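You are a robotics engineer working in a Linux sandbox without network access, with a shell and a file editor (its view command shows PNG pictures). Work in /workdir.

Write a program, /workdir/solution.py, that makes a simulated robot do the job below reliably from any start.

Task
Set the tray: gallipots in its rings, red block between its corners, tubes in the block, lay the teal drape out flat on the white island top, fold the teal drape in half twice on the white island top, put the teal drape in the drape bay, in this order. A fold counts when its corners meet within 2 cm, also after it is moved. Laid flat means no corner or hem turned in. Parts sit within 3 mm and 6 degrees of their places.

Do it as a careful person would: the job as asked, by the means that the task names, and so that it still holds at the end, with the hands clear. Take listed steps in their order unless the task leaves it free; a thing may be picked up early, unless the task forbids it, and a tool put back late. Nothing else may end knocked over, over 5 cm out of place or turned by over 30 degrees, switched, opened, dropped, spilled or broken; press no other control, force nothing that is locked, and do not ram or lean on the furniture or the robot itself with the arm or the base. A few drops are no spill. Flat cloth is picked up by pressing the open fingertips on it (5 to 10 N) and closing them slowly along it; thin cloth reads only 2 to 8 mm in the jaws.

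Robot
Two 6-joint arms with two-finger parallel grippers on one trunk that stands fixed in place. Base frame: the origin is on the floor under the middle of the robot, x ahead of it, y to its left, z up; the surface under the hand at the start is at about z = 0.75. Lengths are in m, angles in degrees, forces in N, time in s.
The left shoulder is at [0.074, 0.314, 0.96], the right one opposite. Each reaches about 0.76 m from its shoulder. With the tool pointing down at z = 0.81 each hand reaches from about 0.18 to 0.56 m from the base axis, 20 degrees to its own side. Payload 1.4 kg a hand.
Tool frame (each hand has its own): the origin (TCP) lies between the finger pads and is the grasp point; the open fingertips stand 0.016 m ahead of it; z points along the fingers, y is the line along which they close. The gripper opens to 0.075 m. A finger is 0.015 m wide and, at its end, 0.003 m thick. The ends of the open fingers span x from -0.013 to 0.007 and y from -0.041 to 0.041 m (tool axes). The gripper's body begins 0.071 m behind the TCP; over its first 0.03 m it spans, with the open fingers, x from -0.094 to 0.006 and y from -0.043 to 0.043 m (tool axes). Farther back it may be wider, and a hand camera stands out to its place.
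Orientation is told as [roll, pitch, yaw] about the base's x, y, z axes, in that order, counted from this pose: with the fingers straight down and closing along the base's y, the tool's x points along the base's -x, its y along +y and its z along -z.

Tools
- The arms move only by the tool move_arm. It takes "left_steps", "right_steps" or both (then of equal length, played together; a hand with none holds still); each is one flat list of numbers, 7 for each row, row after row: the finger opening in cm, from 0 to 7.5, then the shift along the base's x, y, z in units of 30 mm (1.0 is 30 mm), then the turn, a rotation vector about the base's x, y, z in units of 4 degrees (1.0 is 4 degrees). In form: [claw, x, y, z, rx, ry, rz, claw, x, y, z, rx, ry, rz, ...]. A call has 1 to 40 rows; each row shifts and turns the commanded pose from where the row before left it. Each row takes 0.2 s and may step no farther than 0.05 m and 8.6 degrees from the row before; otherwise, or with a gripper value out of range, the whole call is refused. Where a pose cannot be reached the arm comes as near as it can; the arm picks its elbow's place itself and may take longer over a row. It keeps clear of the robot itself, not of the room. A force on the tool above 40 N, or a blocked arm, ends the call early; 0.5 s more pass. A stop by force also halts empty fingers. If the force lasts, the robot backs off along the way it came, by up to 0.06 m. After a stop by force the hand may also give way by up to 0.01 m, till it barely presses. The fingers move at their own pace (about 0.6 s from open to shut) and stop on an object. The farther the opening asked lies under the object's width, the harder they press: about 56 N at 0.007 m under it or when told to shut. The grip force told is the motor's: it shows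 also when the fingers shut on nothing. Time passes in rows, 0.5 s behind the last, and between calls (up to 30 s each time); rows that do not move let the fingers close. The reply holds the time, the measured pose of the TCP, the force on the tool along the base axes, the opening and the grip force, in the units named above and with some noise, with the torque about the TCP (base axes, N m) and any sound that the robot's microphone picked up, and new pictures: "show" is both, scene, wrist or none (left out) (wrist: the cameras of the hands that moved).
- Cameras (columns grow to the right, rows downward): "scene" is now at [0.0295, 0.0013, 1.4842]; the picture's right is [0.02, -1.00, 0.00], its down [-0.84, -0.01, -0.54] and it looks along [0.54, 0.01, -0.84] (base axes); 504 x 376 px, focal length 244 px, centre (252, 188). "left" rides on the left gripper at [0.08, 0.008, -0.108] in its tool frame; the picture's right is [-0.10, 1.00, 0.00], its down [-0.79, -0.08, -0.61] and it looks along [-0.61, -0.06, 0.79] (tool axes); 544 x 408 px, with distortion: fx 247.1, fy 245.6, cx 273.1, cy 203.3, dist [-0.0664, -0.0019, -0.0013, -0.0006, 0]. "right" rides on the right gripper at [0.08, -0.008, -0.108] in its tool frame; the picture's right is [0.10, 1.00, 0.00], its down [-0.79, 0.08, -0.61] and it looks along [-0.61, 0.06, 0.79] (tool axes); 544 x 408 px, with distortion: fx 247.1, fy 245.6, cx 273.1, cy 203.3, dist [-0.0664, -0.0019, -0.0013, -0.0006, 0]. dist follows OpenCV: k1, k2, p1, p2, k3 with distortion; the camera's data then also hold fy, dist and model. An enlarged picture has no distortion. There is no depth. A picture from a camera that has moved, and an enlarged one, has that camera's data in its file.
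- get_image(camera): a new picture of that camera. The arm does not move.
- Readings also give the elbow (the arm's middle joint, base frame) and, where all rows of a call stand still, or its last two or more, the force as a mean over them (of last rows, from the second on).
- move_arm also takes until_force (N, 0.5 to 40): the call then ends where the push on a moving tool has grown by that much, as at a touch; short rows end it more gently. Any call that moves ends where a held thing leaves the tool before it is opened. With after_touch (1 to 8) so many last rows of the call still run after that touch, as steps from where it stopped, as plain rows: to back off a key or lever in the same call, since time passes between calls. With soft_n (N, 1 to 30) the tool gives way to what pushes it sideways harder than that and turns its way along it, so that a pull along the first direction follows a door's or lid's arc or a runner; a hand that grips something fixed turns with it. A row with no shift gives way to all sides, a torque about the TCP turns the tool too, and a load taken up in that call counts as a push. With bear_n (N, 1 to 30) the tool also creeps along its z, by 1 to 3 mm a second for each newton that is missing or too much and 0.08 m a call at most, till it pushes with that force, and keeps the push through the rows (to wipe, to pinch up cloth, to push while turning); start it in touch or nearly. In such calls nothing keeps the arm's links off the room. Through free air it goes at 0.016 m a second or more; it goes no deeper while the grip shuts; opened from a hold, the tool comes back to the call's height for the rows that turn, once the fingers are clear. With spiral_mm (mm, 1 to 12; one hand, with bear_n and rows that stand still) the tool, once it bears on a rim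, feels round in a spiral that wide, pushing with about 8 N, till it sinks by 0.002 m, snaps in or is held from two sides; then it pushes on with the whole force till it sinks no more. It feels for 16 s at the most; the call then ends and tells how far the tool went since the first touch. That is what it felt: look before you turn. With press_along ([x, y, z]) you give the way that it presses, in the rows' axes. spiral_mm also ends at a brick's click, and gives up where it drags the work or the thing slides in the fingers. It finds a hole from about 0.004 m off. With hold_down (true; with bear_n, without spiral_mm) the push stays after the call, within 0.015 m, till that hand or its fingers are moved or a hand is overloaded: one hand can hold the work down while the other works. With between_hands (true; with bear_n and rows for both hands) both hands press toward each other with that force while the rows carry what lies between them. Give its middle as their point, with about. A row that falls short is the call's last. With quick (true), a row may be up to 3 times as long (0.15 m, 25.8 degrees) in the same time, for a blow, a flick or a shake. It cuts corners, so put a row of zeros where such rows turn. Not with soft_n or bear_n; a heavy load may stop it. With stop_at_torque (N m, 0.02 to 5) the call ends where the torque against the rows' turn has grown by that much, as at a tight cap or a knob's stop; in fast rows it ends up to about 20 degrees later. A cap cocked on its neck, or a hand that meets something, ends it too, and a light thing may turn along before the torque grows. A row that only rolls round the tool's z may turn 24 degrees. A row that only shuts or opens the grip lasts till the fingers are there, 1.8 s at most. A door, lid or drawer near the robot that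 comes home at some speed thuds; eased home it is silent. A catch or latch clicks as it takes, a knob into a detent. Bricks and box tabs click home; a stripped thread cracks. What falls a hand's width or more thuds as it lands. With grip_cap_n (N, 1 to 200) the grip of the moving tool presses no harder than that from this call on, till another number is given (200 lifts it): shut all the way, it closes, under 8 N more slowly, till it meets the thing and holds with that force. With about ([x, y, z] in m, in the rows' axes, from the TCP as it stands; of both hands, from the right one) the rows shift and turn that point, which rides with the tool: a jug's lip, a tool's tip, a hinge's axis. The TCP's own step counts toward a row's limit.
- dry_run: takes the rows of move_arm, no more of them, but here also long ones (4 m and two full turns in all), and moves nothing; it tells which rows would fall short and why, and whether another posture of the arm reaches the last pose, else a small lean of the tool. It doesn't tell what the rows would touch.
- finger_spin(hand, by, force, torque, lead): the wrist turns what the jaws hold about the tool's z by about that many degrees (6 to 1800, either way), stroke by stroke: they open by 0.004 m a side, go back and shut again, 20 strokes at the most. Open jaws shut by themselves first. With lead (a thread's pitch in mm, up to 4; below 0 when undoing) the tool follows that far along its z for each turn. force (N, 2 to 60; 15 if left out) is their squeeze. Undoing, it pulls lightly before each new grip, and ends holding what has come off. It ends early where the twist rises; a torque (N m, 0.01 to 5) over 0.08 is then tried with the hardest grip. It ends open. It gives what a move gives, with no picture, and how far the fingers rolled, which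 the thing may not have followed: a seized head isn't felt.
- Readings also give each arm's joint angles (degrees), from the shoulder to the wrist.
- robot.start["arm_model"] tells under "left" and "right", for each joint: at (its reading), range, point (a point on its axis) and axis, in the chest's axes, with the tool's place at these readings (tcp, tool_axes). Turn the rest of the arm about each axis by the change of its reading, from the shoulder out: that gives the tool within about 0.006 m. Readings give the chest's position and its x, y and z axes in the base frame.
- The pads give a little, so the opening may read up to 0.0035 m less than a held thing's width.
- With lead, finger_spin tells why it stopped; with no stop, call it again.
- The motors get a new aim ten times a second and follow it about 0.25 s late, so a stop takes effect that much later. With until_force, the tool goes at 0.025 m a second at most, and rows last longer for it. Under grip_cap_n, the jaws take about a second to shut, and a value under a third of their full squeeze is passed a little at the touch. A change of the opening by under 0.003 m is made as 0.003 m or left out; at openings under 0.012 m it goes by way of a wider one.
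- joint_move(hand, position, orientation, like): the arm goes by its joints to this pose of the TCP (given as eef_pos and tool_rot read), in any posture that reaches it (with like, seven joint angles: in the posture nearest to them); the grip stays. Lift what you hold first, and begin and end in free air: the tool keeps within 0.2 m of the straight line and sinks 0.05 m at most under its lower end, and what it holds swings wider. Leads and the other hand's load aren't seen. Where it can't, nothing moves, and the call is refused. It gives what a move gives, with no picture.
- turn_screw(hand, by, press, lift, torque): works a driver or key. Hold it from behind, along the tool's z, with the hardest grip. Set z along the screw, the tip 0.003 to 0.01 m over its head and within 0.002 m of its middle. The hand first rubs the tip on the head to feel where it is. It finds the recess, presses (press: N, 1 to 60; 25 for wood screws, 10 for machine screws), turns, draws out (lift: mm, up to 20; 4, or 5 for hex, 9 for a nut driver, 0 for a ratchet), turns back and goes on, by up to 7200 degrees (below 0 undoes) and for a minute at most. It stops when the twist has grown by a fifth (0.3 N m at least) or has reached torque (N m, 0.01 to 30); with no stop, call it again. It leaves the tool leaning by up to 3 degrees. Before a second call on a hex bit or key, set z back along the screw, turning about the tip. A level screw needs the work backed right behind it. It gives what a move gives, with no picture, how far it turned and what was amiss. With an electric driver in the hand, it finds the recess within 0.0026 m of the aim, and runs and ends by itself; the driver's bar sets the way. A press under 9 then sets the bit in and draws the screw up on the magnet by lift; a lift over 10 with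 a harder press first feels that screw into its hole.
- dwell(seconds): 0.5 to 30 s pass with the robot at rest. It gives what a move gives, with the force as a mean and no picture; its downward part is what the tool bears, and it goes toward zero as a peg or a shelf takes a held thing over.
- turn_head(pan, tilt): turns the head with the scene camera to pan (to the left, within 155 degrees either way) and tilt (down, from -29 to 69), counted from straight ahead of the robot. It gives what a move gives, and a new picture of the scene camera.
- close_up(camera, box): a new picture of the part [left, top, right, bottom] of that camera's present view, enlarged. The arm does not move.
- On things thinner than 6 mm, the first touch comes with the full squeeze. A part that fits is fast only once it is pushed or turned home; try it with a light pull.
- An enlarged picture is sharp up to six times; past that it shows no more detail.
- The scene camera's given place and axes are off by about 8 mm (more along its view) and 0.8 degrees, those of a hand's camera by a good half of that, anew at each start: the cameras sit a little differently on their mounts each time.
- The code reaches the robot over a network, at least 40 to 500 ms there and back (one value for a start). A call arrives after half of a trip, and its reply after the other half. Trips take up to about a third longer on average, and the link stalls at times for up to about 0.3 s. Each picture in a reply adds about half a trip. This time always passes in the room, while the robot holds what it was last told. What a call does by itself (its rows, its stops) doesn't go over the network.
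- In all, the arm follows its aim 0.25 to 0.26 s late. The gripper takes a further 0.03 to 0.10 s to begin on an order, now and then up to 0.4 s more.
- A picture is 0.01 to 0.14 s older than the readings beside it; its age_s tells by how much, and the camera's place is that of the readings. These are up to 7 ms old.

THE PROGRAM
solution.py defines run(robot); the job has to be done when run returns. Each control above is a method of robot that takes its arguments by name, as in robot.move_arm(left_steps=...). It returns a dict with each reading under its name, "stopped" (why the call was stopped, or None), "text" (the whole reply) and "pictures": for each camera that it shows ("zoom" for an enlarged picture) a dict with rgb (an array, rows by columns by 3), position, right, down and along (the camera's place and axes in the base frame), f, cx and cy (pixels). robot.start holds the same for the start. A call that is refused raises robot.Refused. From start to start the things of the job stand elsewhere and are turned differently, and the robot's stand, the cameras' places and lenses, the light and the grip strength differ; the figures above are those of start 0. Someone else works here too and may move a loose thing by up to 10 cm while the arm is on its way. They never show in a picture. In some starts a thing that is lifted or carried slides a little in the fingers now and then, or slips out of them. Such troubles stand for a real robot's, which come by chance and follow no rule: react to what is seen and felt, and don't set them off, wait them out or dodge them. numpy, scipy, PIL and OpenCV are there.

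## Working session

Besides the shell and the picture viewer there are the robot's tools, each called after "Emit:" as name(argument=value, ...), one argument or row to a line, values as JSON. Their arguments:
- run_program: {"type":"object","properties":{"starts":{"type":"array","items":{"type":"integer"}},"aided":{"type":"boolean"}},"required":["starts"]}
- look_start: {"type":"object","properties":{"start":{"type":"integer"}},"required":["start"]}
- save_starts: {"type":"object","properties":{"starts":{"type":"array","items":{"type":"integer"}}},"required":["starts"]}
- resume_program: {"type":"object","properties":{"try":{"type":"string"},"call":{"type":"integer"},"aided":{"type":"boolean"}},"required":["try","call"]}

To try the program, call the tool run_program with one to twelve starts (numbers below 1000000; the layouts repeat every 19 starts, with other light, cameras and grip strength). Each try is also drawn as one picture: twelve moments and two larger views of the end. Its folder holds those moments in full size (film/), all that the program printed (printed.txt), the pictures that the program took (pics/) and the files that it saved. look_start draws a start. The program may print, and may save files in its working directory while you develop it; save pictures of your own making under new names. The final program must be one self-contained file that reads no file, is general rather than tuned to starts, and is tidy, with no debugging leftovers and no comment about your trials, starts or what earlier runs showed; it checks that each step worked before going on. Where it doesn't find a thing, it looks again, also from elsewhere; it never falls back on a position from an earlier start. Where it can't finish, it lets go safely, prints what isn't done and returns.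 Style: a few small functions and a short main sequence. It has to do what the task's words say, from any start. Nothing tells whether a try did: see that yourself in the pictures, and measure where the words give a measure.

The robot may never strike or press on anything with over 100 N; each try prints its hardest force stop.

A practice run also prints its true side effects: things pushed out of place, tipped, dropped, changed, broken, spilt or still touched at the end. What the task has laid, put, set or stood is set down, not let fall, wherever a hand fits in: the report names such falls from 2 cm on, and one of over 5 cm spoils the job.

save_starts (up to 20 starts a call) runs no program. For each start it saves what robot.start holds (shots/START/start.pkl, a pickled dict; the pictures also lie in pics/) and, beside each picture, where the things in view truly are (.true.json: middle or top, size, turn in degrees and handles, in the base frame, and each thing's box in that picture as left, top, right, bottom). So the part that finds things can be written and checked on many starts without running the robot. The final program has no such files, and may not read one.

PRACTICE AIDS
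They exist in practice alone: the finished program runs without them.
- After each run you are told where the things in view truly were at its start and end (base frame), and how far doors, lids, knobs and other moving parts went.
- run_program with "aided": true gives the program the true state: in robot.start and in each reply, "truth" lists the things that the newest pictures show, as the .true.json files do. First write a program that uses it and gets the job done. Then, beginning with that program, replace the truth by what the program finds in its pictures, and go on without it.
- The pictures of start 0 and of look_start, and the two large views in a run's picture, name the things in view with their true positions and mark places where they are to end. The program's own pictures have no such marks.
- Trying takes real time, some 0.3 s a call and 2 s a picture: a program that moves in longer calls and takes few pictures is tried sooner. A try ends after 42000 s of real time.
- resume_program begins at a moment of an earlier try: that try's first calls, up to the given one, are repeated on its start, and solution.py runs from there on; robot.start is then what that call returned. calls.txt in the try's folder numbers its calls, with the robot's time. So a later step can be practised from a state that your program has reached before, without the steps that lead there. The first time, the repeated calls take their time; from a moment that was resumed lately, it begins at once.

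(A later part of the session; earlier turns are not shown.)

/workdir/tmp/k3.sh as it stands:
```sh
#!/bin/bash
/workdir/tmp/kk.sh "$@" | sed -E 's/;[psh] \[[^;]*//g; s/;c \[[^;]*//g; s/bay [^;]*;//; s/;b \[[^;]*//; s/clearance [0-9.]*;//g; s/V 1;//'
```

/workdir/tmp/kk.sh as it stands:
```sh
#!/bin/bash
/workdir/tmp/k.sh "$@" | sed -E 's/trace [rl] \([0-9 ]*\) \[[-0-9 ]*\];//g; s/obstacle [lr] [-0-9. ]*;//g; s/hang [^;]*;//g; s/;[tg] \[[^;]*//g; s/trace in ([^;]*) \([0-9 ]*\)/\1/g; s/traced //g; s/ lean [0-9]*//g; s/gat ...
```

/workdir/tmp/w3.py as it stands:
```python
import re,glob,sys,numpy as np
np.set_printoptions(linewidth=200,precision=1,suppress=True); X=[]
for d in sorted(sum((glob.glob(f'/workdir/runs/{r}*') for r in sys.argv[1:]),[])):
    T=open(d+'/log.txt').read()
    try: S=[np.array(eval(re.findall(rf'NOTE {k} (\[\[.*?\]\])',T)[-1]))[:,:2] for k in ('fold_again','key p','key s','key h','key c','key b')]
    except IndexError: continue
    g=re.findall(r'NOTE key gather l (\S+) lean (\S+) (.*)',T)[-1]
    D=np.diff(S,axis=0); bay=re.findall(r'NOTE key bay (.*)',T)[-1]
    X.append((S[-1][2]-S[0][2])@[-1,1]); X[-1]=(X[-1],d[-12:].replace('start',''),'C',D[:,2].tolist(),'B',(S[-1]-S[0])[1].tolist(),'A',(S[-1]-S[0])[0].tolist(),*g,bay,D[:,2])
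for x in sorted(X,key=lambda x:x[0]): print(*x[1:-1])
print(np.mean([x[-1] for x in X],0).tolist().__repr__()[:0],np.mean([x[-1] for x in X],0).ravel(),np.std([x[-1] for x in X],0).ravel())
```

Emit:
run_program(
  starts=[181,182,183,184,185,186,187,188,191,193,194,195],
  aided=true,
)

```text
start 181: the program ran to its end; ended at 686 s after 399 calls; force stops 0; side effects: none; picture: runs/156_start181/film.png
truly, at the start (base frame, m): steel gallipot middle [0.323, 0.312, 0.765], turned 144.0 degrees; steel gallipot middle [0.421, 0.3, 0.765], turned -82.0 degrees; red tube block middle [0.497, 0.337, 0.764], turned -100.0 degrees; flushing tube middle [0.571, 0.342, 0.794], turned -99.0 degrees; flushing tube middle [0.615, 0.335, 0.794], turned -99.0 degrees; teal drape middle [0.485, -0.261, 0.756], its own corners [[0.338, -0.164, 0.751], [0.444, -0.501, 0.751], [0.605, -0.347, 0.751], [0.507, -0.026, 0.751]], 47% lying open; white island top top [0.525, -0.215, 0.75], turned -90.0 degrees; drape bay top [0.536, 0.13, 0.754], turned -90.0 degrees; transfer tray middle [0.478, 0.13, 0.76], turned -90.0 degrees; island labels drawer middle [0.41, 0.065, 0.617], slid to 0.0 (shut 0.0, open 0.361); white tube stand middle [0.593, 0.339, 0.763], turned -99.0 degrees
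truly, at the end (base frame, m): steel gallipot middle [0.349, 0.148, 0.769], turned 140.0 degrees; steel gallipot middle [0.35, 0.217, 0.769], turned -81.0 degrees; red tube block middle [0.35, 0.056, 0.768], turned -90.0 degrees; flushing tube middle [0.35, 0.04, 0.799], turned -154.0 degrees; flushing tube middle [0.35, 0.072, 0.799], turned -152.0 degrees; teal drape middle [0.433, -0.273, 0.755], its own corners [[0.461, -0.369, 0.753], [0.453, -0.419, 0.751], [0.448, -0.418, 0.752], [0.46, -0.36, 0.751]], 31% lying open; white island top top [0.525, -0.215, 0.75], turned -90.0 degrees; drape bay top [0.536, 0.13, 0.754], turned -90.0 degrees; island denuding drawer middle [0.41, -0.545, 0.617], slid to 0.0 (shut 0.0, open 0.361)
truly, parts that move: island labels drawer slides from 0 (shut) to 361 (open) mm: 0 at the start, 0 to 0 on the way, 0 at the end; island denuding drawer slides from 0 (shut) to 361 (open) mm: 0 at the start, 0 to 0 on the way, 0 at the end; island tissue drawer slides from 0 (shut) to 361 (open) mm: 0 at the start, 0 to 0 on the way, 0 at the end; island blocks drawer slides from 0 (shut) to 361 (open) mm: 0 at the start, 0 to 0 on the way, 0 at the end; island third cable flap turns from 0 (shut) to 95 (open) degrees: -0 at the start, -0 to -0 on the way, -0 at the end; island fourth cable flap turns from 0 (shut) to 95 (open) degrees: -0 at the start, -0 to -0 on the way, -0 at the end
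Stopped because the corners of the second fold do not meet. Not done: fold it in half again, put the drape in its bay.

start 182: the program ran to its end; ended at 746 s after 448 calls; force stops 0; side effects: none; picture: runs/156_start182/film.png
truly, at the start (base frame, m): steel gallipot middle [0.26, 0.421, 0.765], turned 161.0 degrees; steel gallipot middle [0.35, 0.411, 0.765], turned -94.0 degrees; red tube block middle [0.465, 0.419, 0.764], turned 109.0 degrees; flushing tube middle [0.581, 0.422, 0.794], turned -111.0 degrees; flushing tube middle [0.623, 0.407, 0.794], turned -111.0 degrees; teal drape middle [0.469, -0.171, 0.756], its own corners [[0.376, -0.021, 0.751], [0.332, -0.371, 0.751], [0.543, -0.3, 0.751], [0.587, 0.035, 0.751]], 47% lying open; white island top top [0.475, -0.115, 0.75], turned -90.0 degrees; drape bay top [0.486, 0.23, 0.754], turned -90.0 degrees; transfer tray middle [0.428, 0.23, 0.76], turned -90.0 degrees; island labels drawer middle [0.36, 0.165, 0.617], slid to 0.0 (shut 0.0, open 0.361); white tube stand middle [0.602, 0.414, 0.763], turned -111.0 degrees
truly, at the end (base frame, m): steel gallipot middle [0.3, 0.318, 0.769], turned 132.0 degrees; steel gallipot middle [0.299, 0.248, 0.769], turned -115.0 degrees; red tube block middle [0.299, 0.156, 0.768], turned 90.0 degrees; flushing tube middle [0.299, 0.14, 0.799], turned -173.0 degrees; flushing tube middle [0.299, 0.172, 0.799], turned -171.0 degrees; teal drape middle [0.473, 0.231, 0.761], its own corners [[0.545, 0.118, 0.759], [0.557, 0.131, 0.758], [0.543, 0.126, 0.761], [0.549, 0.125, 0.755]], 24% lying open; white island top top [0.475, -0.115, 0.75], turned -90.0 degrees; drape bay top [0.486, 0.23, 0.754], turned -90.0 degrees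; yellow carry incubator lid middle [0.329, -0.855, 0.913], turned to -0.0 degrees (shut 0.0, open 95.0); yellow carry incubator middle [0.34, -0.855, 0.838], turned 90.0 degrees; island denuding drawer middle [0.36, -0.445, 0.617], slid to 0.0 (shut 0.0, open 0.361); yellow carry incubator power switch middle [0.472, -0.793, 0.807], turned to -11.0 degrees (shut -11.0, open 11.0); yellow carry incubator latch middle [0.447, -0.855, 0.933], turned to 0.0 degrees (shut 0.0, open 90.0); transfer tray middle [0.428, 0.23, 0.76], turned -90.0 degrees
truly, parts that move: island labels drawer slides from 0 (shut) to 361 (open) mm: 0 at the start, 0 to 0 on the way, 0 at the end; island denuding drawer slides from 0 (shut) to 361 (open) mm: 0 at the start, 0 to 0 on the way, 0 at the end; yellow carry incubator lid turns from 0 (shut) to 95 (open) degrees: -0 at the start, -0 to -0 on the way, -0 at the end; yellow carry incubator latch turns from 0 (shut) to 90 (open) degrees: 0 at the start, 0 to 0 on the way, 0 at the end; island tissue drawer slides from 0 (shut) to 361 (open) mm: 0 at the start, 0 to 0 on the way, 0 at the end; island fourth cable flap turns from 0 (shut) to 95 (open) degrees: -0 at the start, -0 to -0 on the way, -0 at the end; island blocks drawer slides from 0 (shut) to 361 (open) mm: 0 at the start, 0 to 0 on the way, 0 at the end; island third cable flap turns from 0 (shut) to 95 (open) degrees: -0 at the start, -0 to -0 on the way, -0 at the end

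start 183: the program ran to its end; ended at 692 s after 428 calls; force stops 0; side effects: none; picture: runs/156_start183/film.png
truly, at the start (base frame, m): steel gallipot middle [0.283, 0.428, 0.765], turned 62.0 degrees; steel gallipot middle [0.395, 0.436, 0.765], turned -93.0 degrees; red tube block middle [0.462, 0.448, 0.764], turned -90.0 degrees; flushing tube middle [0.583, 0.406, 0.794], turned -89.0 degrees; flushing tube middle [0.627, 0.407, 0.794], turned -89.0 degrees; teal drape middle [0.436, -0.18, 0.756], its own corners [[0.328, -0.041, 0.751], [0.319, -0.394, 0.751], [0.522, -0.301, 0.751], [0.532, 0.036, 0.751]], 48% lying open; white island top top [0.475, -0.115, 0.75], turned -90.0 degrees; drape bay top [0.486, 0.23, 0.754], turned -90.0 degrees; transfer tray middle [0.428, 0.23, 0.76], turned -90.0 degrees; island labels drawer middle [0.36, 0.165, 0.617], slid to 0.0 (shut 0.0, open 0.361); white tube stand middle [0.605, 0.406, 0.763], turned -89.0 degrees
truly, at the end (base frame, m): steel gallipot middle [0.3, 0.318, 0.77], turned 16.0 degrees; steel gallipot middle [0.301, 0.248, 0.769], turned -114.0 degrees; red tube block middle [0.299, 0.156, 0.768], turned -90.0 degrees; flushing tube middle [0.3, 0.14, 0.799], turned -150.0 degrees; flushing tube middle [0.299, 0.172, 0.799], turned -146.0 degrees; teal drape middle [0.484, 0.238, 0.76], its own corners [[0.564, 0.131, 0.757], [0.57, 0.135, 0.757], [0.564, 0.143, 0.762], [0.562, 0.135, 0.755]], 25% lying open; white island top top [0.475, -0.115, 0.75], turned -90.0 degrees; drape bay top [0.486, 0.23, 0.754], turned -90.0 degrees; yellow carry incubator lid middle [0.329, -0.855, 0.913], turned to -0.0 degrees (shut 0.0, open 95.0); island denuding drawer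 middle [0.36, -0.445, 0.617], slid to 0.0 (shut 0.0, open 0.361); yellow carry incubator middle [0.34, -0.855, 0.838], turned 90.0 degrees; transfer tray middle [0.428, 0.23, 0.76], turned -90.0 degrees; yellow carry incubator power switch middle [0.472, -0.793, 0.807], turned to -11.0 degrees (shut -11.0, open 11.0); yellow carry incubator latch middle [0.447, -0.855, 0.933], turned to 0.0 degrees (shut 0.0, open 90.0)
truly, parts that move: island labels drawer slides from 0 (shut) to 361 (open) mm: 0 at the start, 0 to 0 on the way, 0 at the end; island denuding drawer slides from 0 (shut) to 361 (open) mm: 0 at the start, 0 to 0 on the way, 0 at the end; yellow carry incubator lid turns from 0 (shut) to 95 (open) degrees: -0 at the start, -0 to -0 on the way, -0 at the end; yellow carry incubator latch turns from 0 (shut) to 90 (open) degrees: 0 at the start, 0 to 0 on the way, 0 at the end; island tissue drawer slides from 0 (shut) to 361 (open) mm: 0 at the start, 0 to 0 on the way, 0 at the end; island fourth cable flap turns from 0 (shut) to 95 (open) degrees: -0 at the start, -0 to -0 on the way, -0 at the end; island blocks drawer slides from 0 (shut) to 361 (open) mm: 0 at the start, 0 to 0 on the way, 0 at the end; island third cable flap turns from 0 (shut) to 95 (open) degrees: -0 at the start, -0 to -0 on the way, -0 at the end

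start 184: the program ran to its end; ended at 615 s after 410 calls; force stops 0; side effects: none; picture: runs/156_start184/film.png
truly, at the start (base frame, m): steel gallipot middle [0.247, 0.454, 0.765], turned 100.0 degrees; steel gallipot middle [0.361, 0.408, 0.765], turned -108.0 degrees; red tube block middle [0.432, 0.428, 0.764], turned -86.0 degrees; flushing tube middle [0.516, 0.416, 0.794], turned -62.0 degrees; flushing tube middle [0.555, 0.437, 0.794], turned -62.0 degrees; teal drape middle [0.36, -0.146, 0.756], its own corners [[0.237, -0.018, 0.751], [0.267, -0.37, 0.751], [0.458, -0.257, 0.751], [0.432, 0.08, 0.751]], 47% lying open; white island top top [0.475, -0.115, 0.75], turned -90.0 degrees; drape bay top [0.486, 0.23, 0.754], turned -90.0 degrees; transfer tray middle [0.428, 0.23, 0.76], turned -90.0 degrees; island labels drawer middle [0.36, 0.165, 0.617], slid to 0.0 (shut 0.0, open 0.361); white tube stand middle [0.535, 0.427, 0.763], turned -62.0 degrees
truly, at the end (base frame, m): steel gallipot middle [0.299, 0.318, 0.769], turned 62.0 degrees; steel gallipot middle [0.301, 0.248, 0.769], turned -129.0 degrees; red tube block middle [0.299, 0.155, 0.768], turned -90.0 degrees; flushing tube middle [0.3, 0.14, 0.799], turned -125.0 degrees; flushing tube middle [0.299, 0.171, 0.799], turned -127.0 degrees; teal drape middle [0.493, 0.242, 0.76], its own corners [[0.589, 0.148, 0.757], [0.59, 0.148, 0.758], [0.578, 0.147, 0.76], [0.582, 0.148, 0.755]], 25% lying open; white island top top [0.475, -0.115, 0.75], turned -90.0 degrees; drape bay top [0.486, 0.23, 0.754], turned -90.0 degrees; yellow carry incubator lid middle [0.329, -0.855, 0.913], turned to -0.0 degrees (shut 0.0, open 95.0); island denuding drawer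 middle [0.36, -0.445, 0.617], slid to 0.0 (shut 0.0, open 0.361); yellow carry incubator middle [0.34, -0.855, 0.838], turned 90.0 degrees; yellow carry incubator power switch middle [0.472, -0.793, 0.807], turned to -11.0 degrees (shut -11.0, open 11.0); yellow carry incubator latch middle [0.447, -0.855, 0.933], turned to 0.0 degrees (shut 0.0, open 90.0); white tube stand middle [0.534, 0.427, 0.763], turned -62.0 degrees; transfer tray middle [0.428, 0.23, 0.76], turned -90.0 degrees
truly, parts that move: island labels drawer slides from 0 (shut) to 361 (open) mm: 0 at the start, 0 to 0 on the way, 0 at the end; island denuding drawer slides from 0 (shut) to 361 (open) mm: 0 at the start, 0 to 0 on the way, 0 at the end; yellow carry incubator lid turns from 0 (shut) to 95 (open) degrees: -0 at the start, -0 to -0 on the way, -0 at the end; yellow carry incubator latch turns from 0 (shut) to 90 (open) degrees: 0 at the start, 0 to 0 on the way, 0 at the end; island tissue drawer slides from 0 (shut) to 361 (open) mm: 0 at the start, 0 to 0 on the way, 0 at the end; island blocks drawer slides from 0 (shut) to 361 (open) mm: 0 at the start, 0 to 0 on the way, 0 at the end; island fourth cable flap turns from 0 (shut) to 95 (open) degrees: -0 at the start, -0 to -0 on the way, -0 at the end; island third cable flap turns from 0 (shut) to 95 (open) degrees: -0 at the start, -0 to -0 on the way, -0 at the end

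start 185: the program ran to its end; ended at 660 s after 444 calls; force stops 0; side effects: none; picture: runs/156_start185/film.png
truly, at the start (base frame, m): steel gallipot middle [0.297, 0.261, 0.765], turned -72.0 degrees; steel gallipot middle [0.381, 0.255, 0.765], turned 105.0 degrees; red tube block middle [0.491, 0.275, 0.764], turned -83.0 degrees; flushing tube middle [0.564, 0.294, 0.794], turned -93.0 degrees; flushing tube middle [0.608, 0.292, 0.794], turned -93.0 degrees; teal drape middle [0.379, -0.332, 0.756], its own corners [[0.26, -0.202, 0.751], [0.279, -0.554, 0.751], [0.473, -0.445, 0.751], [0.458, -0.109, 0.751]], 47% lying open; white island top top [0.475, -0.265, 0.75], turned -90.0 degrees; drape bay top [0.486, 0.08, 0.754], turned -90.0 degrees; transfer tray middle [0.428, 0.08, 0.76], turned -90.0 degrees; island labels drawer middle [0.36, 0.015, 0.617], slid to 0.0 (shut 0.0, open 0.361); white tube stand middle [0.586, 0.293, 0.763], turned -93.0 degrees
truly, at the end (base frame, m): steel gallipot middle [0.3, 0.169, 0.769], turned -76.0 degrees; steel gallipot middle [0.299, 0.099, 0.769], turned 88.0 degrees; red tube block middle [0.299, 0.006, 0.768], turned -90.0 degrees; flushing tube middle [0.299, -0.009, 0.799], turned -144.0 degrees; flushing tube middle [0.299, 0.022, 0.799], turned -144.0 degrees; teal drape middle [0.478, 0.086, 0.76], its own corners [[0.559, -0.014, 0.757], [0.553, -0.024, 0.756], [0.549, -0.024, 0.758], [0.554, -0.019, 0.755]], 26% lying open; white island top top [0.475, -0.265, 0.75], turned -90.0 degrees; drape bay top [0.486, 0.08, 0.754], turned -90.0 degrees; island denuding drawer middle [0.36, -0.595, 0.617], slid to 0.0 (shut 0.0, open 0.361)
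truly, parts that move: island labels drawer slides from 0 (shut) to 361 (open) mm: 0 at the start, 0 to 0 on the way, 0 at the end; island denuding drawer slides from 0 (shut) to 361 (open) mm: 0 at the start, 0 to 0 on the way, 0 at the end; island tissue drawer slides from 0 (shut) to 361 (open) mm: 0 at the start, 0 to 0 on the way, 0 at the end; island blocks drawer slides from 0 (shut) to 361 (open) mm: 0 at the start, 0 to 0 on the way, 0 at the end; island fourth cable flap turns from 0 (shut) to 95 (open) degrees: -0 at the start, -0 to -0 on the way, -0 at the end; island third cable flap turns from 0 (shut) to 95 (open) degrees: -0 at the start, -0 to -0 on the way, -0 at the end

start 186: the program ran to its end; ended at 797 s after 480 calls; force stops 0; side effects: none; picture: runs/156_start186/film.png
truly, at the start (base frame, m): steel gallipot middle [0.284, 0.257, 0.765], turned -91.0 degrees; steel gallipot middle [0.36, 0.287, 0.765], turned 32.0 degrees; red tube block middle [0.437, 0.266, 0.764], turned -104.0 degrees; flushing tube middle [0.498, 0.283, 0.794], turned -99.0 degrees; flushing tube middle [0.542, 0.276, 0.794], turned -99.0 degrees; teal drape middle [0.414, -0.339, 0.756], its own corners [[0.265, -0.245, 0.751], [0.379, -0.579, 0.751], [0.537, -0.422, 0.751], [0.43, -0.102, 0.751]], 48% lying open; white island top top [0.475, -0.265, 0.75], turned -90.0 degrees; drape bay top [0.486, 0.08, 0.754], turned -90.0 degrees; transfer tray middle [0.428, 0.08, 0.76], turned -90.0 degrees; white tube stand middle [0.52, 0.279, 0.763], turned -99.0 degrees; island labels drawer middle [0.36, 0.015, 0.617], slid to 0.0 (shut 0.0, open 0.361)
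truly, at the end (base frame, m): steel gallipot middle [0.3, 0.097, 0.769], turned -80.0 degrees; steel gallipot middle [0.299, 0.168, 0.769], turned 36.0 degrees; red tube block middle [0.3, 0.005, 0.768], turned -91.0 degrees; flushing tube middle [0.3, -0.01, 0.799], turned -133.0 degrees; flushing tube middle [0.301, 0.021, 0.799], turned -146.0 degrees; teal drape middle [0.477, 0.082, 0.761], its own corners [[0.553, -0.017, 0.757], [0.553, -0.029, 0.757], [0.543, -0.028, 0.759], [0.552, -0.017, 0.755]], 26% lying open; white island top top [0.475, -0.265, 0.75], turned -90.0 degrees; drape bay top [0.486, 0.08, 0.754], turned -90.0 degrees; island denuding drawer middle [0.36, -0.595, 0.617], slid to 0.0 (shut 0.0, open 0.361); white tube stand middle [0.517, 0.279, 0.763], turned -98.0 degrees
truly, parts that move: island labels drawer slides from 0 (shut) to 361 (open) mm: 0 at the start, 0 to 0 on the way, 0 at the end; island denuding drawer slides from 0 (shut) to 361 (open) mm: 0 at the start, 0 to 0 on the way, 0 at the end; island blocks drawer slides from 0 (shut) to 361 (open) mm: 0 at the start, 0 to 0 on the way, 0 at the end; island third cable flap turns from 0 (shut) to 95 (open) degrees: -0 at the start, -0 to -0 on the way, -0 at the end; island fourth cable flap turns from 0 (shut) to 95 (open) degrees: -0 at the start, -0 to -0 on the way, -0 at the end

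start 187: the program ran to its end; ended at 591 s after 426 calls; force stops 0; side effects: none; picture: runs/156_start187/film.png
truly, at the start (base frame, m): steel gallipot middle [0.262, 0.363, 0.765], turned -61.0 degrees; steel gallipot middle [0.371, 0.385, 0.765], turned -90.0 degrees; red tube block middle [0.444, 0.384, 0.764], turned -98.0 degrees; flushing tube middle [0.533, 0.353, 0.794], turned -83.0 degrees; flushing tube middle [0.577, 0.358, 0.794], turned -83.0 degrees; teal drape middle [0.407, -0.274, 0.756], its own corners [[0.333, -0.114, 0.751], [0.246, -0.456, 0.751], [0.464, -0.411, 0.751], [0.549, -0.084, 0.751]], 48% lying open; drape bay top [0.486, 0.18, 0.754], turned -90.0 degrees; transfer tray middle [0.428, 0.18, 0.76], turned -90.0 degrees; island labels drawer middle [0.36, 0.115, 0.617], slid to 0.0 (shut 0.0, open 0.361); white tube stand middle [0.555, 0.356, 0.763], turned -83.0 degrees
truly, at the end (base frame, m): steel gallipot middle [0.299, 0.198, 0.769], turned -77.0 degrees; steel gallipot middle [0.3, 0.268, 0.77], turned -104.0 degrees; red tube block middle [0.3, 0.106, 0.768], turned -90.0 degrees; flushing tube middle [0.3, 0.09, 0.799], turned -139.0 degrees; flushing tube middle [0.3, 0.122, 0.799], turned -139.0 degrees; teal drape middle [0.374, -0.28, 0.758], its own corners [[0.435, -0.374, 0.752], [0.456, -0.399, 0.751], [0.451, -0.388, 0.755], [0.429, -0.371, 0.751]], 27% lying open; white island top top [0.475, -0.165, 0.75], turned -90.0 degrees; drape bay top [0.486, 0.18, 0.754], turned -90.0 degrees; island denuding drawer middle [0.36, -0.495, 0.617], slid to 0.0 (shut 0.0, open 0.361); yellow carry incubator lid middle [0.329, -0.905, 0.913], turned to -0.0 degrees (shut 0.0, open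 95.0); yellow carry incubator middle [0.34, -0.905, 0.838], turned 90.0 degrees
truly, parts that move: island labels drawer slides from 0 (shut) to 361 (open) mm: 0 at the start, 0 to 0 on the way, 0 at the end; island denuding drawer slides from 0 (shut) to 361 (open) mm: 0 at the start, 0 to 0 on the way, 0 at the end; yellow carry incubator lid turns from 0 (shut) to 95 (open) degrees: -0 at the start, -0 to -0 on the way, -0 at the end; island tissue drawer slides from 0 (shut) to 361 (open) mm: 0 at the start, 0 to 0 on the way, 0 at the end; island fourth cable flap turns from 0 (shut) to 95 (open) degrees: -0 at the start, -0 to -0 on the way, -0 at the end; island blocks drawer slides from 0 (shut) to 361 (open) mm: 0 at the start, 0 to 0 on the way, 0 at the end; island third cable flap turns from 0 (shut) to 95 (open) degrees: -0 at the start, -0 to -0 on the way, -0 at the end
Stopped because the corners of the second fold do not meet. Not done: fold it in half again, put the drape in its bay.

start 188: the program ran to its end; ended at 596 s after 413 calls; force stops 0; side effects: none; picture: runs/156_start188/film.png
truly, at the start (base frame, m): steel gallipot middle [0.27, 0.384, 0.765], turned -102.0 degrees; steel gallipot middle [0.338, 0.396, 0.765], turned 77.0 degrees; red tube block middle [0.433, 0.363, 0.764], turned -89.0 degrees; flushing tube middle [0.504, 0.361, 0.794], turned -74.0 degrees; flushing tube middle [0.546, 0.373, 0.794], turned -74.0 degrees; teal drape middle [0.376, -0.252, 0.756], its own corners [[0.3, -0.092, 0.751], [0.216, -0.435, 0.751], [0.434, -0.387, 0.751], [0.516, -0.061, 0.751]], 48% lying open; white island top top [0.475, -0.165, 0.75], turned -90.0 degrees; drape bay top [0.486, 0.18, 0.754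], turned -90.0 degrees; transfer tray middle [0.428, 0.18, 0.76], turned -90.0 degrees; island labels drawer middle [0.36, 0.115, 0.617], slid to 0.0 (shut 0.0, open 0.361); white tube stand middle [0.525, 0.367, 0.763], turned -74.0 degrees
truly, at the end (base frame, m): steel gallipot middle [0.299, 0.198, 0.769], turned -125.0 degrees; steel gallipot middle [0.299, 0.268, 0.769], turned 57.0 degrees; red tube block middle [0.299, 0.106, 0.768], turned -90.0 degrees; flushing tube middle [0.297, 0.088, 0.799], turned -126.0 degrees; flushing tube middle [0.299, 0.122, 0.799], turned -133.0 degrees; teal drape middle [0.474, 0.179, 0.76], its own corners [[0.544, 0.076, 0.757], [0.551, 0.059, 0.755], [0.542, 0.066, 0.761], [0.54, 0.076, 0.755]], 26% lying open; white island top top [0.475, -0.165, 0.75], turned -90.0 degrees; drape bay top [0.486, 0.18, 0.754], turned -90.0 degrees; island denuding drawer middle [0.36, -0.495, 0.617], slid to 0.0 (shut 0.0, open 0.361); yellow carry incubator lid middle [0.329, -0.905, 0.913], turned to -0.0 degrees (shut 0.0, open 95.0); white tube stand middle [0.522, 0.366, 0.763], turned -74.0 degrees; yellow carry incubator middle [0.34, -0.905, 0.838], turned 90.0 degrees
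truly, parts that move: island labels drawer slides from 0 (shut) to 361 (open) mm: 0 at the start, 0 to 0 on the way, 0 at the end; island denuding drawer slides from 0 (shut) to 361 (open) mm: 0 at the start, 0 to 0 on the way, 0 at the end; yellow carry incubator lid turns from 0 (shut) to 95 (open) degrees: -0 at the start, -0 to -0 on the way, -0 at the end; island tissue drawer slides from 0 (shut) to 361 (open) mm: 0 at the start, 0 to 0 on the way, 0 at the end; island blocks drawer slides from 0 (shut) to 361 (open) mm: 0 at the start, 0 to 0 on the way, 0 at the end; island fourth cable flap turns from 0 (shut) to 95 (open) degrees: -0 at the start, -0 to -0 on the way, -0 at the end; island third cable flap turns from 0 (shut) to 95 (open) degrees: -0 at the start, -0 to -0 on the way, -0 at the end

start 191: the program ran to its end; ended at 724 s after 444 calls; force stops 0; side effects: none; picture: runs/156_start191/film.png
truly, at the start (base frame, m): steel gallipot middle [0.282, 0.377, 0.765], turned 84.0 degrees; steel gallipot middle [0.344, 0.351, 0.765], turned -84.0 degrees; red tube block middle [0.429, 0.376, 0.764], turned -93.0 degrees; flushing tube middle [0.496, 0.386, 0.794], turned -88.0 degrees; flushing tube middle [0.54, 0.387, 0.794], turned -88.0 degrees; teal drape middle [0.413, -0.225, 0.756], its own corners [[0.325, -0.072, 0.751], [0.269, -0.42, 0.751], [0.482, -0.356, 0.751], [0.538, -0.023, 0.752]], 47% lying open; white island top top [0.475, -0.165, 0.75], turned -90.0 degrees; drape bay top [0.486, 0.18, 0.754], turned -90.0 degrees; white tube stand middle [0.518, 0.387, 0.763], turned -88.0 degrees; transfer tray middle [0.428, 0.18, 0.76], turned -90.0 degrees; island labels drawer middle [0.36, 0.115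, 0.617], slid to 0.0 (shut 0.0, open 0.361)
truly, at the end (base frame, m): steel gallipot middle [0.301, 0.268, 0.769], turned 65.0 degrees; steel gallipot middle [0.301, 0.198, 0.769], turned -118.0 degrees; red tube block middle [0.3, 0.105, 0.768], turned -90.0 degrees; flushing tube middle [0.301, 0.09, 0.799], turned -148.0 degrees; flushing tube middle [0.3, 0.121, 0.799], turned -148.0 degrees; teal drape middle [0.48, 0.178, 0.76], its own corners [[0.555, 0.081, 0.757], [0.567, 0.064, 0.755], [0.557, 0.07, 0.761], [0.551, 0.086, 0.755]], 26% lying open; white island top top [0.475, -0.165, 0.75], turned -90.0 degrees; drape bay top [0.486, 0.18, 0.754], turned -90.0 degrees; island denuding drawer middle [0.36, -0.495, 0.617], slid to 0.0 (shut 0.0, open 0.361); yellow carry incubator lid middle [0.329, -0.905, 0.913], turned to -0.0 degrees (shut 0.0, open 95.0); white tube stand middle [0.517, 0.387, 0.763], turned -88.0 degrees; yellow carry incubator middle [0.34, -0.905, 0.838], turned 90.0 degrees
truly, parts that move: island labels drawer slides from 0 (shut) to 361 (open) mm: 0 at the start, 0 to 0 on the way, 0 at the end; island denuding drawer slides from 0 (shut) to 361 (open) mm: 0 at the start, 0 to 0 on the way, 0 at the end; yellow carry incubator lid turns from 0 (shut) to 95 (open) degrees: -0 at the start, -0 to -0 on the way, -0 at the end; island tissue drawer slides from 0 (shut) to 361 (open) mm: 0 at the start, 0 to 0 on the way, 0 at the end; island blocks drawer slides from 0 (shut) to 361 (open) mm: 0 at the start, 0 to 0 on the way, 0 at the end; yellow carry incubator power switch turns from -11 (shut) to 11 (open) degrees: -11 at the start, -11 to -11 on the way, -11 at the end; island fourth cable flap turns from 0 (shut) to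 95 (open) degrees: -0 at the start, -0 to -0 on the way, -0 at the end; island third cable flap turns from 0 (shut) to 95 (open) degrees: -0 at the start, -0 to -0 on the way, -0 at the end

start 193: the program ran to its end; ended at 642 s after 448 calls; force stops 0; side effects: none; picture: runs/156_start193/film.png
truly, at the start (base frame, m): steel gallipot middle [0.314, 0.423, 0.765], turned 122.0 degrees; steel gallipot middle [0.399, 0.449, 0.765], turned -63.0 degrees; red tube block middle [0.531, 0.421, 0.764], turned -99.0 degrees; flushing tube middle [0.629, 0.447, 0.794], turned -86.0 degrees; flushing tube middle [0.673, 0.45, 0.794], turned -86.0 degrees; teal drape middle [0.429, -0.178, 0.756], its own corners [[0.363, -0.015, 0.751], [0.259, -0.352, 0.751], [0.479, -0.318, 0.751], [0.58, 0.004, 0.751]], 47% lying open; white island top top [0.525, -0.115, 0.75], turned -90.0 degrees; drape bay top [0.536, 0.23, 0.754], turned -90.0 degrees; transfer tray middle [0.478, 0.23, 0.76], turned -90.0 degrees; island labels drawer middle [0.41, 0.165, 0.617], slid to 0.0 (shut 0.0, open 0.361)
truly, at the end (base frame, m): steel gallipot middle [0.351, 0.248, 0.769], turned 94.0 degrees; steel gallipot middle [0.35, 0.319, 0.769], turned -86.0 degrees; red tube block middle [0.35, 0.155, 0.768], turned -91.0 degrees; flushing tube middle [0.35, 0.139, 0.799], turned -149.0 degrees; flushing tube middle [0.35, 0.17, 0.799], turned -150.0 degrees; teal drape middle [0.531, 0.252, 0.761], its own corners [[0.616, 0.149, 0.757], [0.62, 0.167, 0.758], [0.612, 0.159, 0.76], [0.614, 0.142, 0.756]], 25% lying open; white island top top [0.525, -0.115, 0.75], turned -90.0 degrees; drape bay top [0.536, 0.23, 0.754], turned -90.0 degrees; yellow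 carry incubator lid middle [0.379, -0.855, 0.913], turned to -0.0 degrees (shut 0.0, open 95.0); yellow carry incubator middle [0.39, -0.855, 0.838], turned 90.0 degrees; island denuding drawer middle [0.41, -0.445, 0.617], slid to 0.0 (shut 0.0, open 0.361); yellow carry incubator latch middle [0.497, -0.855, 0.933], turned to 0.0 degrees (shut 0.0, open 90.0); yellow carry incubator power switch middle [0.522, -0.793, 0.807], turned to -11.0 degrees (shut -11.0, open 11.0)
truly, parts that move: island labels drawer slides from 0 (shut) to 361 (open) mm: 0 at the start, 0 to 0 on the way, 0 at the end; island denuding drawer slides from 0 (shut) to 361 (open) mm: 0 at the start, 0 to 0 on the way, 0 at the end; yellow carry incubator lid turns from 0 (shut) to 95 (open) degrees: -0 at the start, -0 to -0 on the way, -0 at the end; island tissue drawer slides from 0 (shut) to 361 (open) mm: 0 at the start, 0 to 0 on the way, 0 at the end; yellow carry incubator latch turns from 0 (shut) to 90 (open) degrees: 0 at the start, 0 to 0 on the way, 0 at the end; island blocks drawer slides from 0 (shut) to 361 (open) mm: 0 at the start, 0 to 0 on the way, 0 at the end; yellow carry incubator power switch turns from -11 (shut) to 11 (open) degrees: -11 at the start, -11 to -11 on the way, -11 at the end; island fourth cable flap turns from 0 (shut) to 95 (open) degrees: -0 at the start, -0 to -0 on the way, -0 at the end

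start 194: the program ran to its end; ended at 753 s after 444 calls; force stops 0; side effects: none; picture: runs/156_start194/film.png
truly, at the start (base frame, m): steel gallipot middle [0.306, 0.308, 0.765], turned -158.0 degrees; steel gallipot middle [0.438, 0.328, 0.765], turned -105.0 degrees; red tube block middle [0.497, 0.331, 0.764], turned -91.0 degrees; flushing tube middle [0.553, 0.345, 0.794], turned -90.0 degrees; flushing tube middle [0.597, 0.345, 0.794], turned -90.0 degrees; teal drape middle [0.443, -0.259, 0.756], its own corners [[0.305, -0.148, 0.751], [0.378, -0.493, 0.751], [0.554, -0.357, 0.751], [0.486, -0.026, 0.751]], 47% lying open; white island top top [0.525, -0.215, 0.75], turned -90.0 degrees; drape bay top [0.536, 0.13, 0.754], turned -90.0 degrees; transfer tray middle [0.478, 0.13, 0.76], turned -90.0 degrees; island labels drawer middle [0.41, 0.065, 0.617], slid to 0.0 (shut 0.0, open 0.361); white tube stand middle [0.575, 0.345, 0.763], turned -90.0 degrees
truly, at the end (base frame, m): steel gallipot middle [0.35, 0.149, 0.769], turned -161.0 degrees; steel gallipot middle [0.35, 0.218, 0.77], turned -108.0 degrees; red tube block middle [0.351, 0.055, 0.768], turned -90.0 degrees; flushing tube middle [0.351, 0.04, 0.799], turned -146.0 degrees; flushing tube middle [0.351, 0.071, 0.799], turned -147.0 degrees; teal drape middle [0.53, 0.143, 0.761], its own corners [[0.613, 0.044, 0.757], [0.614, 0.034, 0.757], [0.602, 0.034, 0.76], [0.609, 0.048, 0.755]], 25% lying open; white island top top [0.525, -0.215, 0.75], turned -90.0 degrees; drape bay top [0.536, 0.13, 0.754], turned -90.0 degrees; island denuding drawer middle [0.41, -0.545, 0.617], slid to 0.0 (shut 0.0, open 0.361)
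truly, parts that move: island labels drawer slides from 0 (shut) to 361 (open) mm: 0 at the start, 0 to 0 on the way, 0 at the end; island denuding drawer slides from 0 (shut) to 361 (open) mm: 0 at the start, 0 to 0 on the way, 0 at the end; island tissue drawer slides from 0 (shut) to 361 (open) mm: 0 at the start, 0 to 0 on the way, 0 at the end; island blocks drawer slides from 0 (shut) to 361 (open) mm: 0 at the start, 0 to 0 on the way, 0 at the end; island fourth cable flap turns from 0 (shut) to 95 (open) degrees: -0 at the start, -0 to -0 on the way, -0 at the end; island third cable flap turns from 0 (shut) to 95 (open) degrees: -0 at the start, -0 to -0 on the way, -0 at the end

start 195: the program ran to its end; ended at 623 s after 436 calls; force stops 0; side effects: none; picture: runs/156_start195/film.png
truly, at the start (base frame, m): steel gallipot middle [0.297, 0.436, 0.765], turned -108.0 degrees; steel gallipot middle [0.391, 0.409, 0.765], turned -100.0 degrees; red tube block middle [0.505, 0.425, 0.764], turned -90.0 degrees; flushing tube middle [0.578, 0.427, 0.794], turned -68.0 degrees; flushing tube middle [0.619, 0.443, 0.794], turned -68.0 degrees; teal drape middle [0.461, -0.187, 0.756], its own corners [[0.399, -0.021, 0.751], [0.286, -0.355, 0.751], [0.508, -0.327, 0.751], [0.617, -0.009, 0.751]], 48% lying open; white island top top [0.525, -0.115, 0.75], turned -90.0 degrees; drape bay top [0.536, 0.23, 0.754], turned -90.0 degrees; transfer tray middle [0.478, 0.23, 0.76], turned -90.0 degrees; island labels drawer middle [0.41, 0.165, 0.617], slid to 0.0 (shut 0.0, open 0.361)
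truly, at the end (base frame, m): steel gallipot middle [0.35, 0.319, 0.769], turned -137.0 degrees; steel gallipot middle [0.35, 0.247, 0.769], turned -113.0 degrees; red tube block middle [0.349, 0.156, 0.768], turned -91.0 degrees; flushing tube middle [0.349, 0.14, 0.799], turned -129.0 degrees; flushing tube middle [0.349, 0.172, 0.799], turned -132.0 degrees; teal drape middle [0.532, 0.238, 0.76], its own corners [[0.614, 0.138, 0.756], [0.621, 0.138, 0.757], [0.611, 0.137, 0.76], [0.61, 0.137, 0.755]], 25% lying open; white island top top [0.525, -0.115, 0.75], turned -90.0 degrees; drape bay top [0.536, 0.23, 0.754], turned -90.0 degrees; yellow carry incubator lid middle [0.379, -0.855, 0.913], turned to -0.0 degrees (shut 0.0, open 95.0); yellow carry incubator middle [0.39, -0.855, 0.838], turned 90.0 degrees; island denuding drawer middle [0.41, -0.445, 0.617], slid to 0.0 (shut 0.0, open 0.361); yellow carry incubator power switch middle [0.522, -0.793, 0.807], turned to -11.0 degrees (shut -11.0, open 11.0)
truly, parts that move: island labels drawer slides from 0 (shut) to 361 (open) mm: 0 at the start, 0 to 0 on the way, 0 at the end; yellow carry incubator lid turns from 0 (shut) to 95 (open) degrees: -0 at the start, -0 to -0 on the way, -0 at the end; island denuding drawer slides from 0 (shut) to 361 (open) mm: 0 at the start, 0 to 0 on the way, 0 at the end; island tissue drawer slides from 0 (shut) to 361 (open) mm: 0 at the start, 0 to 0 on the way, 0 at the end; island fourth cable flap turns from 0 (shut) to 95 (open) degrees: -0 at the start, -0 to -0 on the way, -0 at the end; island blocks drawer slides from 0 (shut) to 361 (open) mm: 0 at the start, 0 to 0 on the way, 0 at the end; island third cable flap turns from 0 (shut) to 95 (open) degrees: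 -0 at the start, -0 to -0 on the way, -0 at the end; yellow carry incubator power switch turns from -11 (shut) to 11 (open) degrees: -11 at the start, -11 to -11 on the way, -11 at the end
```

```bash
cd /workdir; ./tmp/k3.sh 156 | sed 's/@[0-9]*;//g' | cut -c1-420; python3 tmp/w4.py 156; python3 tmp/w3.py 156
```

```text
156_181: fold_once [1 1 18,15 12 10] max 21;turned [2 -2 18,9 -15 10] max 20;G 26 [ 9. 14.];[166 48 26];hem -16;r 24;[146 47 42];hem 11;l 24;reach [44 205 116];home [4 -7];home [5 -5];home [4 -2];home [-4 0];FAILED Failed(the corners of the second fold do not meet) attempt 1959 fold_again 1889 check_size 1773;
156_182: nudge;nudge;SLIPPED the red block is not in the fingers;lip 193;[-59 -28 30,7 10 13] max 71;fold_once [5 -6 15,8 10 13] max 18;turned [-5 -6 15,9 -8 13] max 17;G 22 [ 7. 11.];[179 36 26];hem -4;r 24;[149 34 42];hem 2;l 24;reach [36 191 121];home [4 4];home [0 1];fold_again [-4 -11 5,8 3 2,1 -1 6] max 18;G 48 [14. 16.];stow [-4 -7 4,8 6 3,-6 1 6] max 17;
156_183: SLIPPED the gallipot is not where it was seen;fold_once [-4 -1 22,10 8 13] max 22;turned [0 3 21,7 -10 13] max 21;G 23 [ 9. 11.];[168 39 26];hem 1;r 23;[155 44 42];hem 24;l 23;reach [36 204 125];home [1 -2];fold_again [2 -8 2,8 -2 2,5 7 6] max 15;G 31 [14. 16.];stow [2 -4 2,8 0 2,2 8 7] max 12;
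156_184: fold_once [-1 5 10,12 12 8] max 18;turned [5 -1 11,10 -13 9] max 18;G 79 [10. 13.];[174 47 26];hem -5;r 25;[134 40 42];hem 17;l 25;reach [37 187 105];home [1 -1];fold_again [7 -3 2,2 -5 3,-5 -6 5] max 12;G 33 [12. 9.];stow [7 0 2,8 0 3,-4 -1 5] max 12;
156_185: SLIPPED the gallipot is not where it was seen;fold_once [-21 6 17,7 10 11] max 27;turned [7 9 11,9 -8 11] max 16;G 36 [ 7. 12.];[171 42 26];hem -6;r 25;[148 53 42];hem -1;l 25;reach [36 194 120];home [1 -7];home [4 -1];home [1 -2];fold_again [6 5 2,1 -8 0,0 -6 3] max 14;G 43 [ 9. 12.];stow [5 5 2,-1 -5 1,-5 -5 3] max 14;
156_186: draw l 36;blunt [0 0 0 1];fold_once [-8 -1 18,7 10 13] max 19;turned [1 7 19,8 -6 12] max 20;G 31 [10. 13.];[166 42 26];hem 2;r 25;[151 56 42];hem 6;l 25;reach [36 191 130];home [-7 -4];home [0 4];home [5 2];home [0 1];fold_again [3 -4 2,6 -13 1,0 -15 5] max 15;G 48 [15. 14.];stow [1 0 2,1 -12 2,-9 -11 4] max 15;
156_187: fold_once [-10 4 18,9 11 11] max 20;turned [5 1 12,9 -10 11] max 17;G 23 [ 8. 15.];[164 27 26];hem -16;r 22;[114 56 42];hem 8;l 25;reach [55 188 88];home [-14 -3];home [8 -5];home [5 -3];home [1 -3];FAILED Failed(the corners of the second fold do not meet) attempt 1959 fold_again 1889 check_size 1773;
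156_188: fold_once [-4 1 19,6 9 15] max 19;turned [1 5 18,9 -7 15] max 18;G 36 [13. 11.];[162 36 26];hem 7;r 24;[148 51 42];hem 5;l 24;reach [36 189 122];home [0 5];home [1 2];fold_again [3 -5 2,11 -20 0,9 -10 6] max 22;G 28 [14. 13.];stow [4 0 2,11 -17 0,2 -10 6] max 20;
156_191: fold_once [-2 1 20,10 13 15] max 22;turned [3 1 20,11 -11 14] max 20;G 37 [16. 16.];[168 44 26];hem -5;r 24;[132 43 42];hem 13;l 24;reach [38 187 105];home [-5 -5];home [-2 -4];home [-2 -1];fold_again [3 -8 1,2 -29 0,6 -18 4] max 29;G 26 [15. 14.];stow [4 -5 2,16 -22 0,6 -16 6] max 27;
156_193: fold_once [-17 3 19,-12 14 20] max 27;turned [2 15 18,14 9 19] max 25;G 31 [ 8. 16.];[161 47 26];hem -4;r 25;[148 47 42];hem 6;l 22;reach [36 200 120];home [5 -5];home [2 -7];home [2 -5];home [2 -6];fold_again [2 7 2,2 27 1,-1 16 4] max 27;G 5 [ 4. 15.];stow [2 7 1,6 25 2,-2 17 4] max 25;
156_194: fold_once [-5 3 19,8 9 12] max 19;turned [2 5 19,7 -8 12] max 19;G 43 [13. 11.];[149 44 26];hem -2;r 26;[125 49 42];hem 9;l 24;reach [45 190 100];home [-3 2];fold_again [3 -5 3,-2 -18 0,-6 -15 7] max 18;G 42 [14. 16.];stow [4 -4 2,5 -14 2,-7 -14 5] max 16;
156_195: fold_once [-10 0 20,10 12 12] max 22;turned [2 8 20,11 -11 12] max 21;G 28 [11. 14.];[168 46 26];hem -4;r 25;[148 55 42];hem 15;l 25;reach [36 189 129];home [4 11];home [4 4];home [2 0];fold_again [4 -2 2,11 -2 3,3 -3 6] max 11;G 42 [12. 11.];stow [4 1 1,11 1 2,1 0 5] max 11;
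156_191  res  -24 e-D  -25 BC-tip  -18 before  -17 relBC   -8 relD    0 z  50 A [-8.  3.] span 138 way -5 lean 24
156_194  res  -22 e-D   -6 BC-tip  -41 before  -21 relBC   -0 relD    0 z  34 A [-5.  4.] span 119 way -3 lean 48
156_188  res  -17 e-D   -7 BC-tip  -33 before  -14 relBC   -4 relD   -1 z  55 A [-5.  7.] span 138 way -3 lean 36
156_186  res  -11 e-D   -9 BC-tip  -16 before    1 relBC  -12 relD    0 z  48 A [-4.  3.] span 125 way -3 lean 24
156_184  res   -7 e-D  -15 BC-tip  -25 before  -14 relBC   11 relD    4 z  38 A [-0.  8.] span 128 way -5 lean 36
156_185  res   -5 e-D    0 BC-tip  -28 before   -2 relBC   -3 relD    0 z  48 A [6. 8.] span 137 way -3 lean 24
156_195  res   -1 e-D  -11 BC-tip  -14 before    0 relBC   -2 relD   -1 z  52 A [-3.  2.] span 140 way -3 lean 30
156_182  res    0 e-D   -8 BC-tip  -17 before    2 relBC   -2 relD    0 z  46 A [-8. 10.] span 135 way -2 lean 30
156_183  res    5 e-D    2 BC-tip  -21 before    7 relBC   -2 relD    0 z  48 A [-7.  8.] span 135 way -1 lean 24
156_193  res   17 e-D    5 BC-tip  -19 before   12 relBC   13 relD    8 z  48 A [7. 2.] span 133 way 6 lean 25
[ -6.6  -7.5 -23.2  -4.8  -0.8   1.   46.5  -2.6   5.5 132.7  -2.2  30.1]
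[11.9  8.2  8.3 10.5  7.   2.6  5.9  5.1  2.8  6.3  3.1  7.5]
[[ 1.   0.7  0.5  0.9  0.6  0.6  0.2  0.5  0.1  0.2  0.8 -0.4]
 [ 0.9  0.6  0.6  1.   0.2  0.3  0.4  0.3 -0.   0.3  0.7 -0.7]
 [ 0.6  0.3 -0.1  0.2  1.   0.8 -0.4  0.6  0.1 -0.1  0.5  0.2]]
156_191 C [[0, 0], [1, 0], [0, 1], [-1, 2], [0, -1]] B [14, 7] A [1, 3] 0.0026 42 [15. 14.] [-97, -114] [109, 117]
156_193 C [[0, 0], [1, 0], [-4, -1], [2, 2], [0, 0]] B [4, -2] A [0, 0] 0.005 42 [ 4. 15.] [-95, -87] [91, 142]
156_194 C [[0, 0], [1, 0], [-3, 0], [1, 1], [0, 0]] B [7, 4] A [1, 1] 0.0042 36 [14. 16.] [-104, -95] [102, 126]
156_183 C [[0, 0], [0, 0], [-1, -1], [-2, 2], [0, 0]] B [0, 2] A [0, 4] 0.0031 36 [14. 16.] [-93, -97] [103, 127]
156_184 C [[0, 0], [0, 1], [1, 1], [1, 2], [-1, 1]] B [6, 5] A [0, 3] 0.0033 36 [12.  9.] [-83, -92] [110, 132]
156_195 C [[0, 0], [1, -1], [-1, 1], [-2, 2], [0, 1]] B [0, 3] A [0, 3] 0.0042 36 [12. 11.] [-93, -93] [103, 123]
156_185 C [[0, 0], [1, -1], [-2, 1], [-3, 2], [-1, -1]] B [-2, 3] A [-1, 0] 0.0043 36 [ 9. 12.] [-110, -103] [103, 122]
156_188 C [[0, 0], [0, -1], [-5, -1], [-2, 2], [0, 0]] B [0, 3] A [1, 5] 0.0028 36 [14. 13.] [-112, -119] [110, 119]
156_182 C [[0, 0], [-1, -1], [-2, 0], [-3, 3], [-1, 0]] B [0, 3] A [0, 4] 0.0048 36 [14. 16.] [-115, -110] [96, 122]
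156_186 C [[0, 0], [0, 0], [-4, 0], [-5, 3], [0, 1]] B [-5, 1] A [-2, 4] 0.0048 36 [15. 14.] [-112, -108] [93, 115]
 [ 0.   0.   0.4 -0.3 -2.1  0.1 -1.4  2.1 -0.3  0.1] [0.  0.  0.7 0.6 1.8 0.8 2.1 0.5 0.5 0.7]
```

```bash
cd /workdir && cat tmp/vm.py | head -30; cat tmp/dev.py; grep -n "PEEK\|NOTE" runs/156_start181/log.txt | sed -n '/turned/,$p' | cut -c1-200
```

```text
# vm.py cols scale run:n run:n ... (n may be 'z' for all scene zooms after call 24, 'last')
exec(open('/workdir/tmp/dev.py').read())
cols,sc=int(sys.argv[1]),float(sys.argv[2]); ims=[]
for a in sys.argv[3:]:
    run,ns=a.split(':'); run=glob.glob(f'/workdir/runs/{run.replace("_","_start")}')[0].split('/')[-1]
    for n in ns.split(','):
        V=views(run)
        if n=='z': L=[k for k in V if k>24 and lv(run,k).d['side'] is None and lv(run,k).lens[0,0]>300]
        elif n=='w': L=[k for k in V if k>24 and lv(run,k).d['side']]
        elif n[0]=='-': L=[V[int(n)]]
        else: L=[int(n)]
        for k in L:
            im=cv2.resize(bgr(lv(run,k)),None,fx=sc,fy=sc,interpolation=cv2.INTER_AREA); cv2.putText(im,f'{a.split(":")[0]}#{k}',(3,12),0,0.42,(0,0,255)); ims.append(im)
tile(ims,cols)
import sys,glob,pickle,numpy as np,cv2
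np.set_printoptions(precision=4,suppress=True,linewidth=200)
src=''.join(open(f).read() for f in sorted(glob.glob('/workdir/dev/p[0-9]_*.py')))
exec(compile(src,'sol','exec'),globals())
def lv(run,n,true=True):
    d=pickle.load(open(f'/workdir/runs/{run}/view_{n:03d}.pkl','rb'))
    v=View(d['picture'],lambda c:d['pose'],d.get('cast',np.ones(3))); v.d=d
    return v
def bgr(v): return np.clip(v.rgb[...,::-1],0,255).astype(np.uint8).copy()
def tile(ims,cols,out='/workdir/tmp/m.png'):
    h=max(i.shape[0] for i in ims); w=max(i.shape[1] for i in ims); rows=-(-len(ims)//cols)
    M=np.zeros((rows*h,cols*w,3),np.uint8)
    for k,im in enumerate(ims):
        if im.ndim==2: im=np.dstack([im]*3)
        r,c=divmod(k,cols); M[r*h:r*h+im.shape[0],c*w:c*w+im.shape[1]]=im
    cv2.imwrite(out,M)
def dots(im,px,col=(0,0,255),sc=1,r=0):
    for p in np.reshape(px,(-1,2)):
        q=(p+0.5)*sc-0.5
        if r: cv2.circle(im,(int(round(q[0])),int(round(q[1]))),r,col,1)
        elif 0<=round(q[1])<im.shape[0] and 0<=round(q[0])<im.shape[1]: im[int(round(q[1])),int(round(q[0]))]=col
    return im

def mkarm(d):
    d=dict(obstacles=np.zeros((0,4)))|d
    a=Arm.__new__(Arm); a.__dict__.update(d); return a
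def arm_of(v): return mkarm(v.d['state'][0 if v.d['side']=='left' else 1])
def views(run): return sorted(int(f.split('_')[-1][:-4]) for f in glob.glob(f'/workdir/runs/{run}/view_*.pkl'))
504:NOTE turned [[2, -2, 18], [9, -15, 10]] max 20
518:NOTE size [ 6.  1.  1. 10.] 17
526:NOTE key gather l 0.0026 lean 30 [ 9. 14.]
532:PEEK 309
533:NOTE trace r (30, 54) [403, -300]
538:NOTE trace in [166, 48, 26] (24, 54)
541:PEEKB 315
542:NOTE key hem -16
545:PEEKS 317
547:PEEKD 318
550:PEEKE 320
553:PEEKC 322
556:NOTE key traced r 0.0024
558:PEEKW 325
561:NOTE t [[2, -1, 18], [4, -3, 0]] max 18
565:NOTE release [([428, -156, 771], 'took', [12, 12], 'z', [0.34, -0.41, -0.85], 'y', [0.76, 0.65, -0.01])]
571:NOTE g [[2, -2, 18], [2, -5, -5]] max 18
575:PEEK 335
576:NOTE trace l (24, 54) [400, -148]
581:NOTE trace in [146, 47, 42] (36, 54)
584:PEEKB 341
585:NOTE key hem 11
588:PEEKS 343
590:PEEKD 344
593:PEEKE 346
596:PEEKC 348
599:NOTE key traced l 0.0024
601:PEEKW 351
604:NOTE t [[2, -1, 18], [2, -6, -6]] max 18
605:NOTE key reach [44, 205, 116]
608:NOTE free right None
610:NOTE free left ([22, -35], [37, 186])
612:PEEKG 356
615:NOTE free right ([-39, 6], [-1, -14])
617:NOTE free left None
619:PEEKG 360
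622:NOTE free right ([-1, 0], [-1, -14])
624:NOTE free left None
626:PEEKG 364
636:NOTE free right ([1, -1], [0, -10])
638:NOTE free left ([41, -40], [77, 150])
640:PEEKG 375
643:NOTE key home [4, -7]
646:NOTE key home [5, -5]
649:NOTE key home [4, -2]
652:NOTE key home [-4, 0]
658:PEEKM 387
660:PEEKR 388
661:NOTE release [([492, -264, 769], 'took', [14, 44], 'z', [0.35, -0.77, -0.54], 'y', [0.8, -0.05, 0.59]), ([428, -352, 767], 'took', [14, 23], 'z', [-0.21, 0.6, -0.77], 'y', [-0.95, 0.06, 0.31])]
667:PEEKZ 393
670:NOTE size [  9.   4. -17.  54.] 42
671:NOTE FAILED Failed('the corners of the second fold do not meet') [('run', 1971), ('attempt', 1959), ('fold_again', 1889), ('check_size', 1773)]
```

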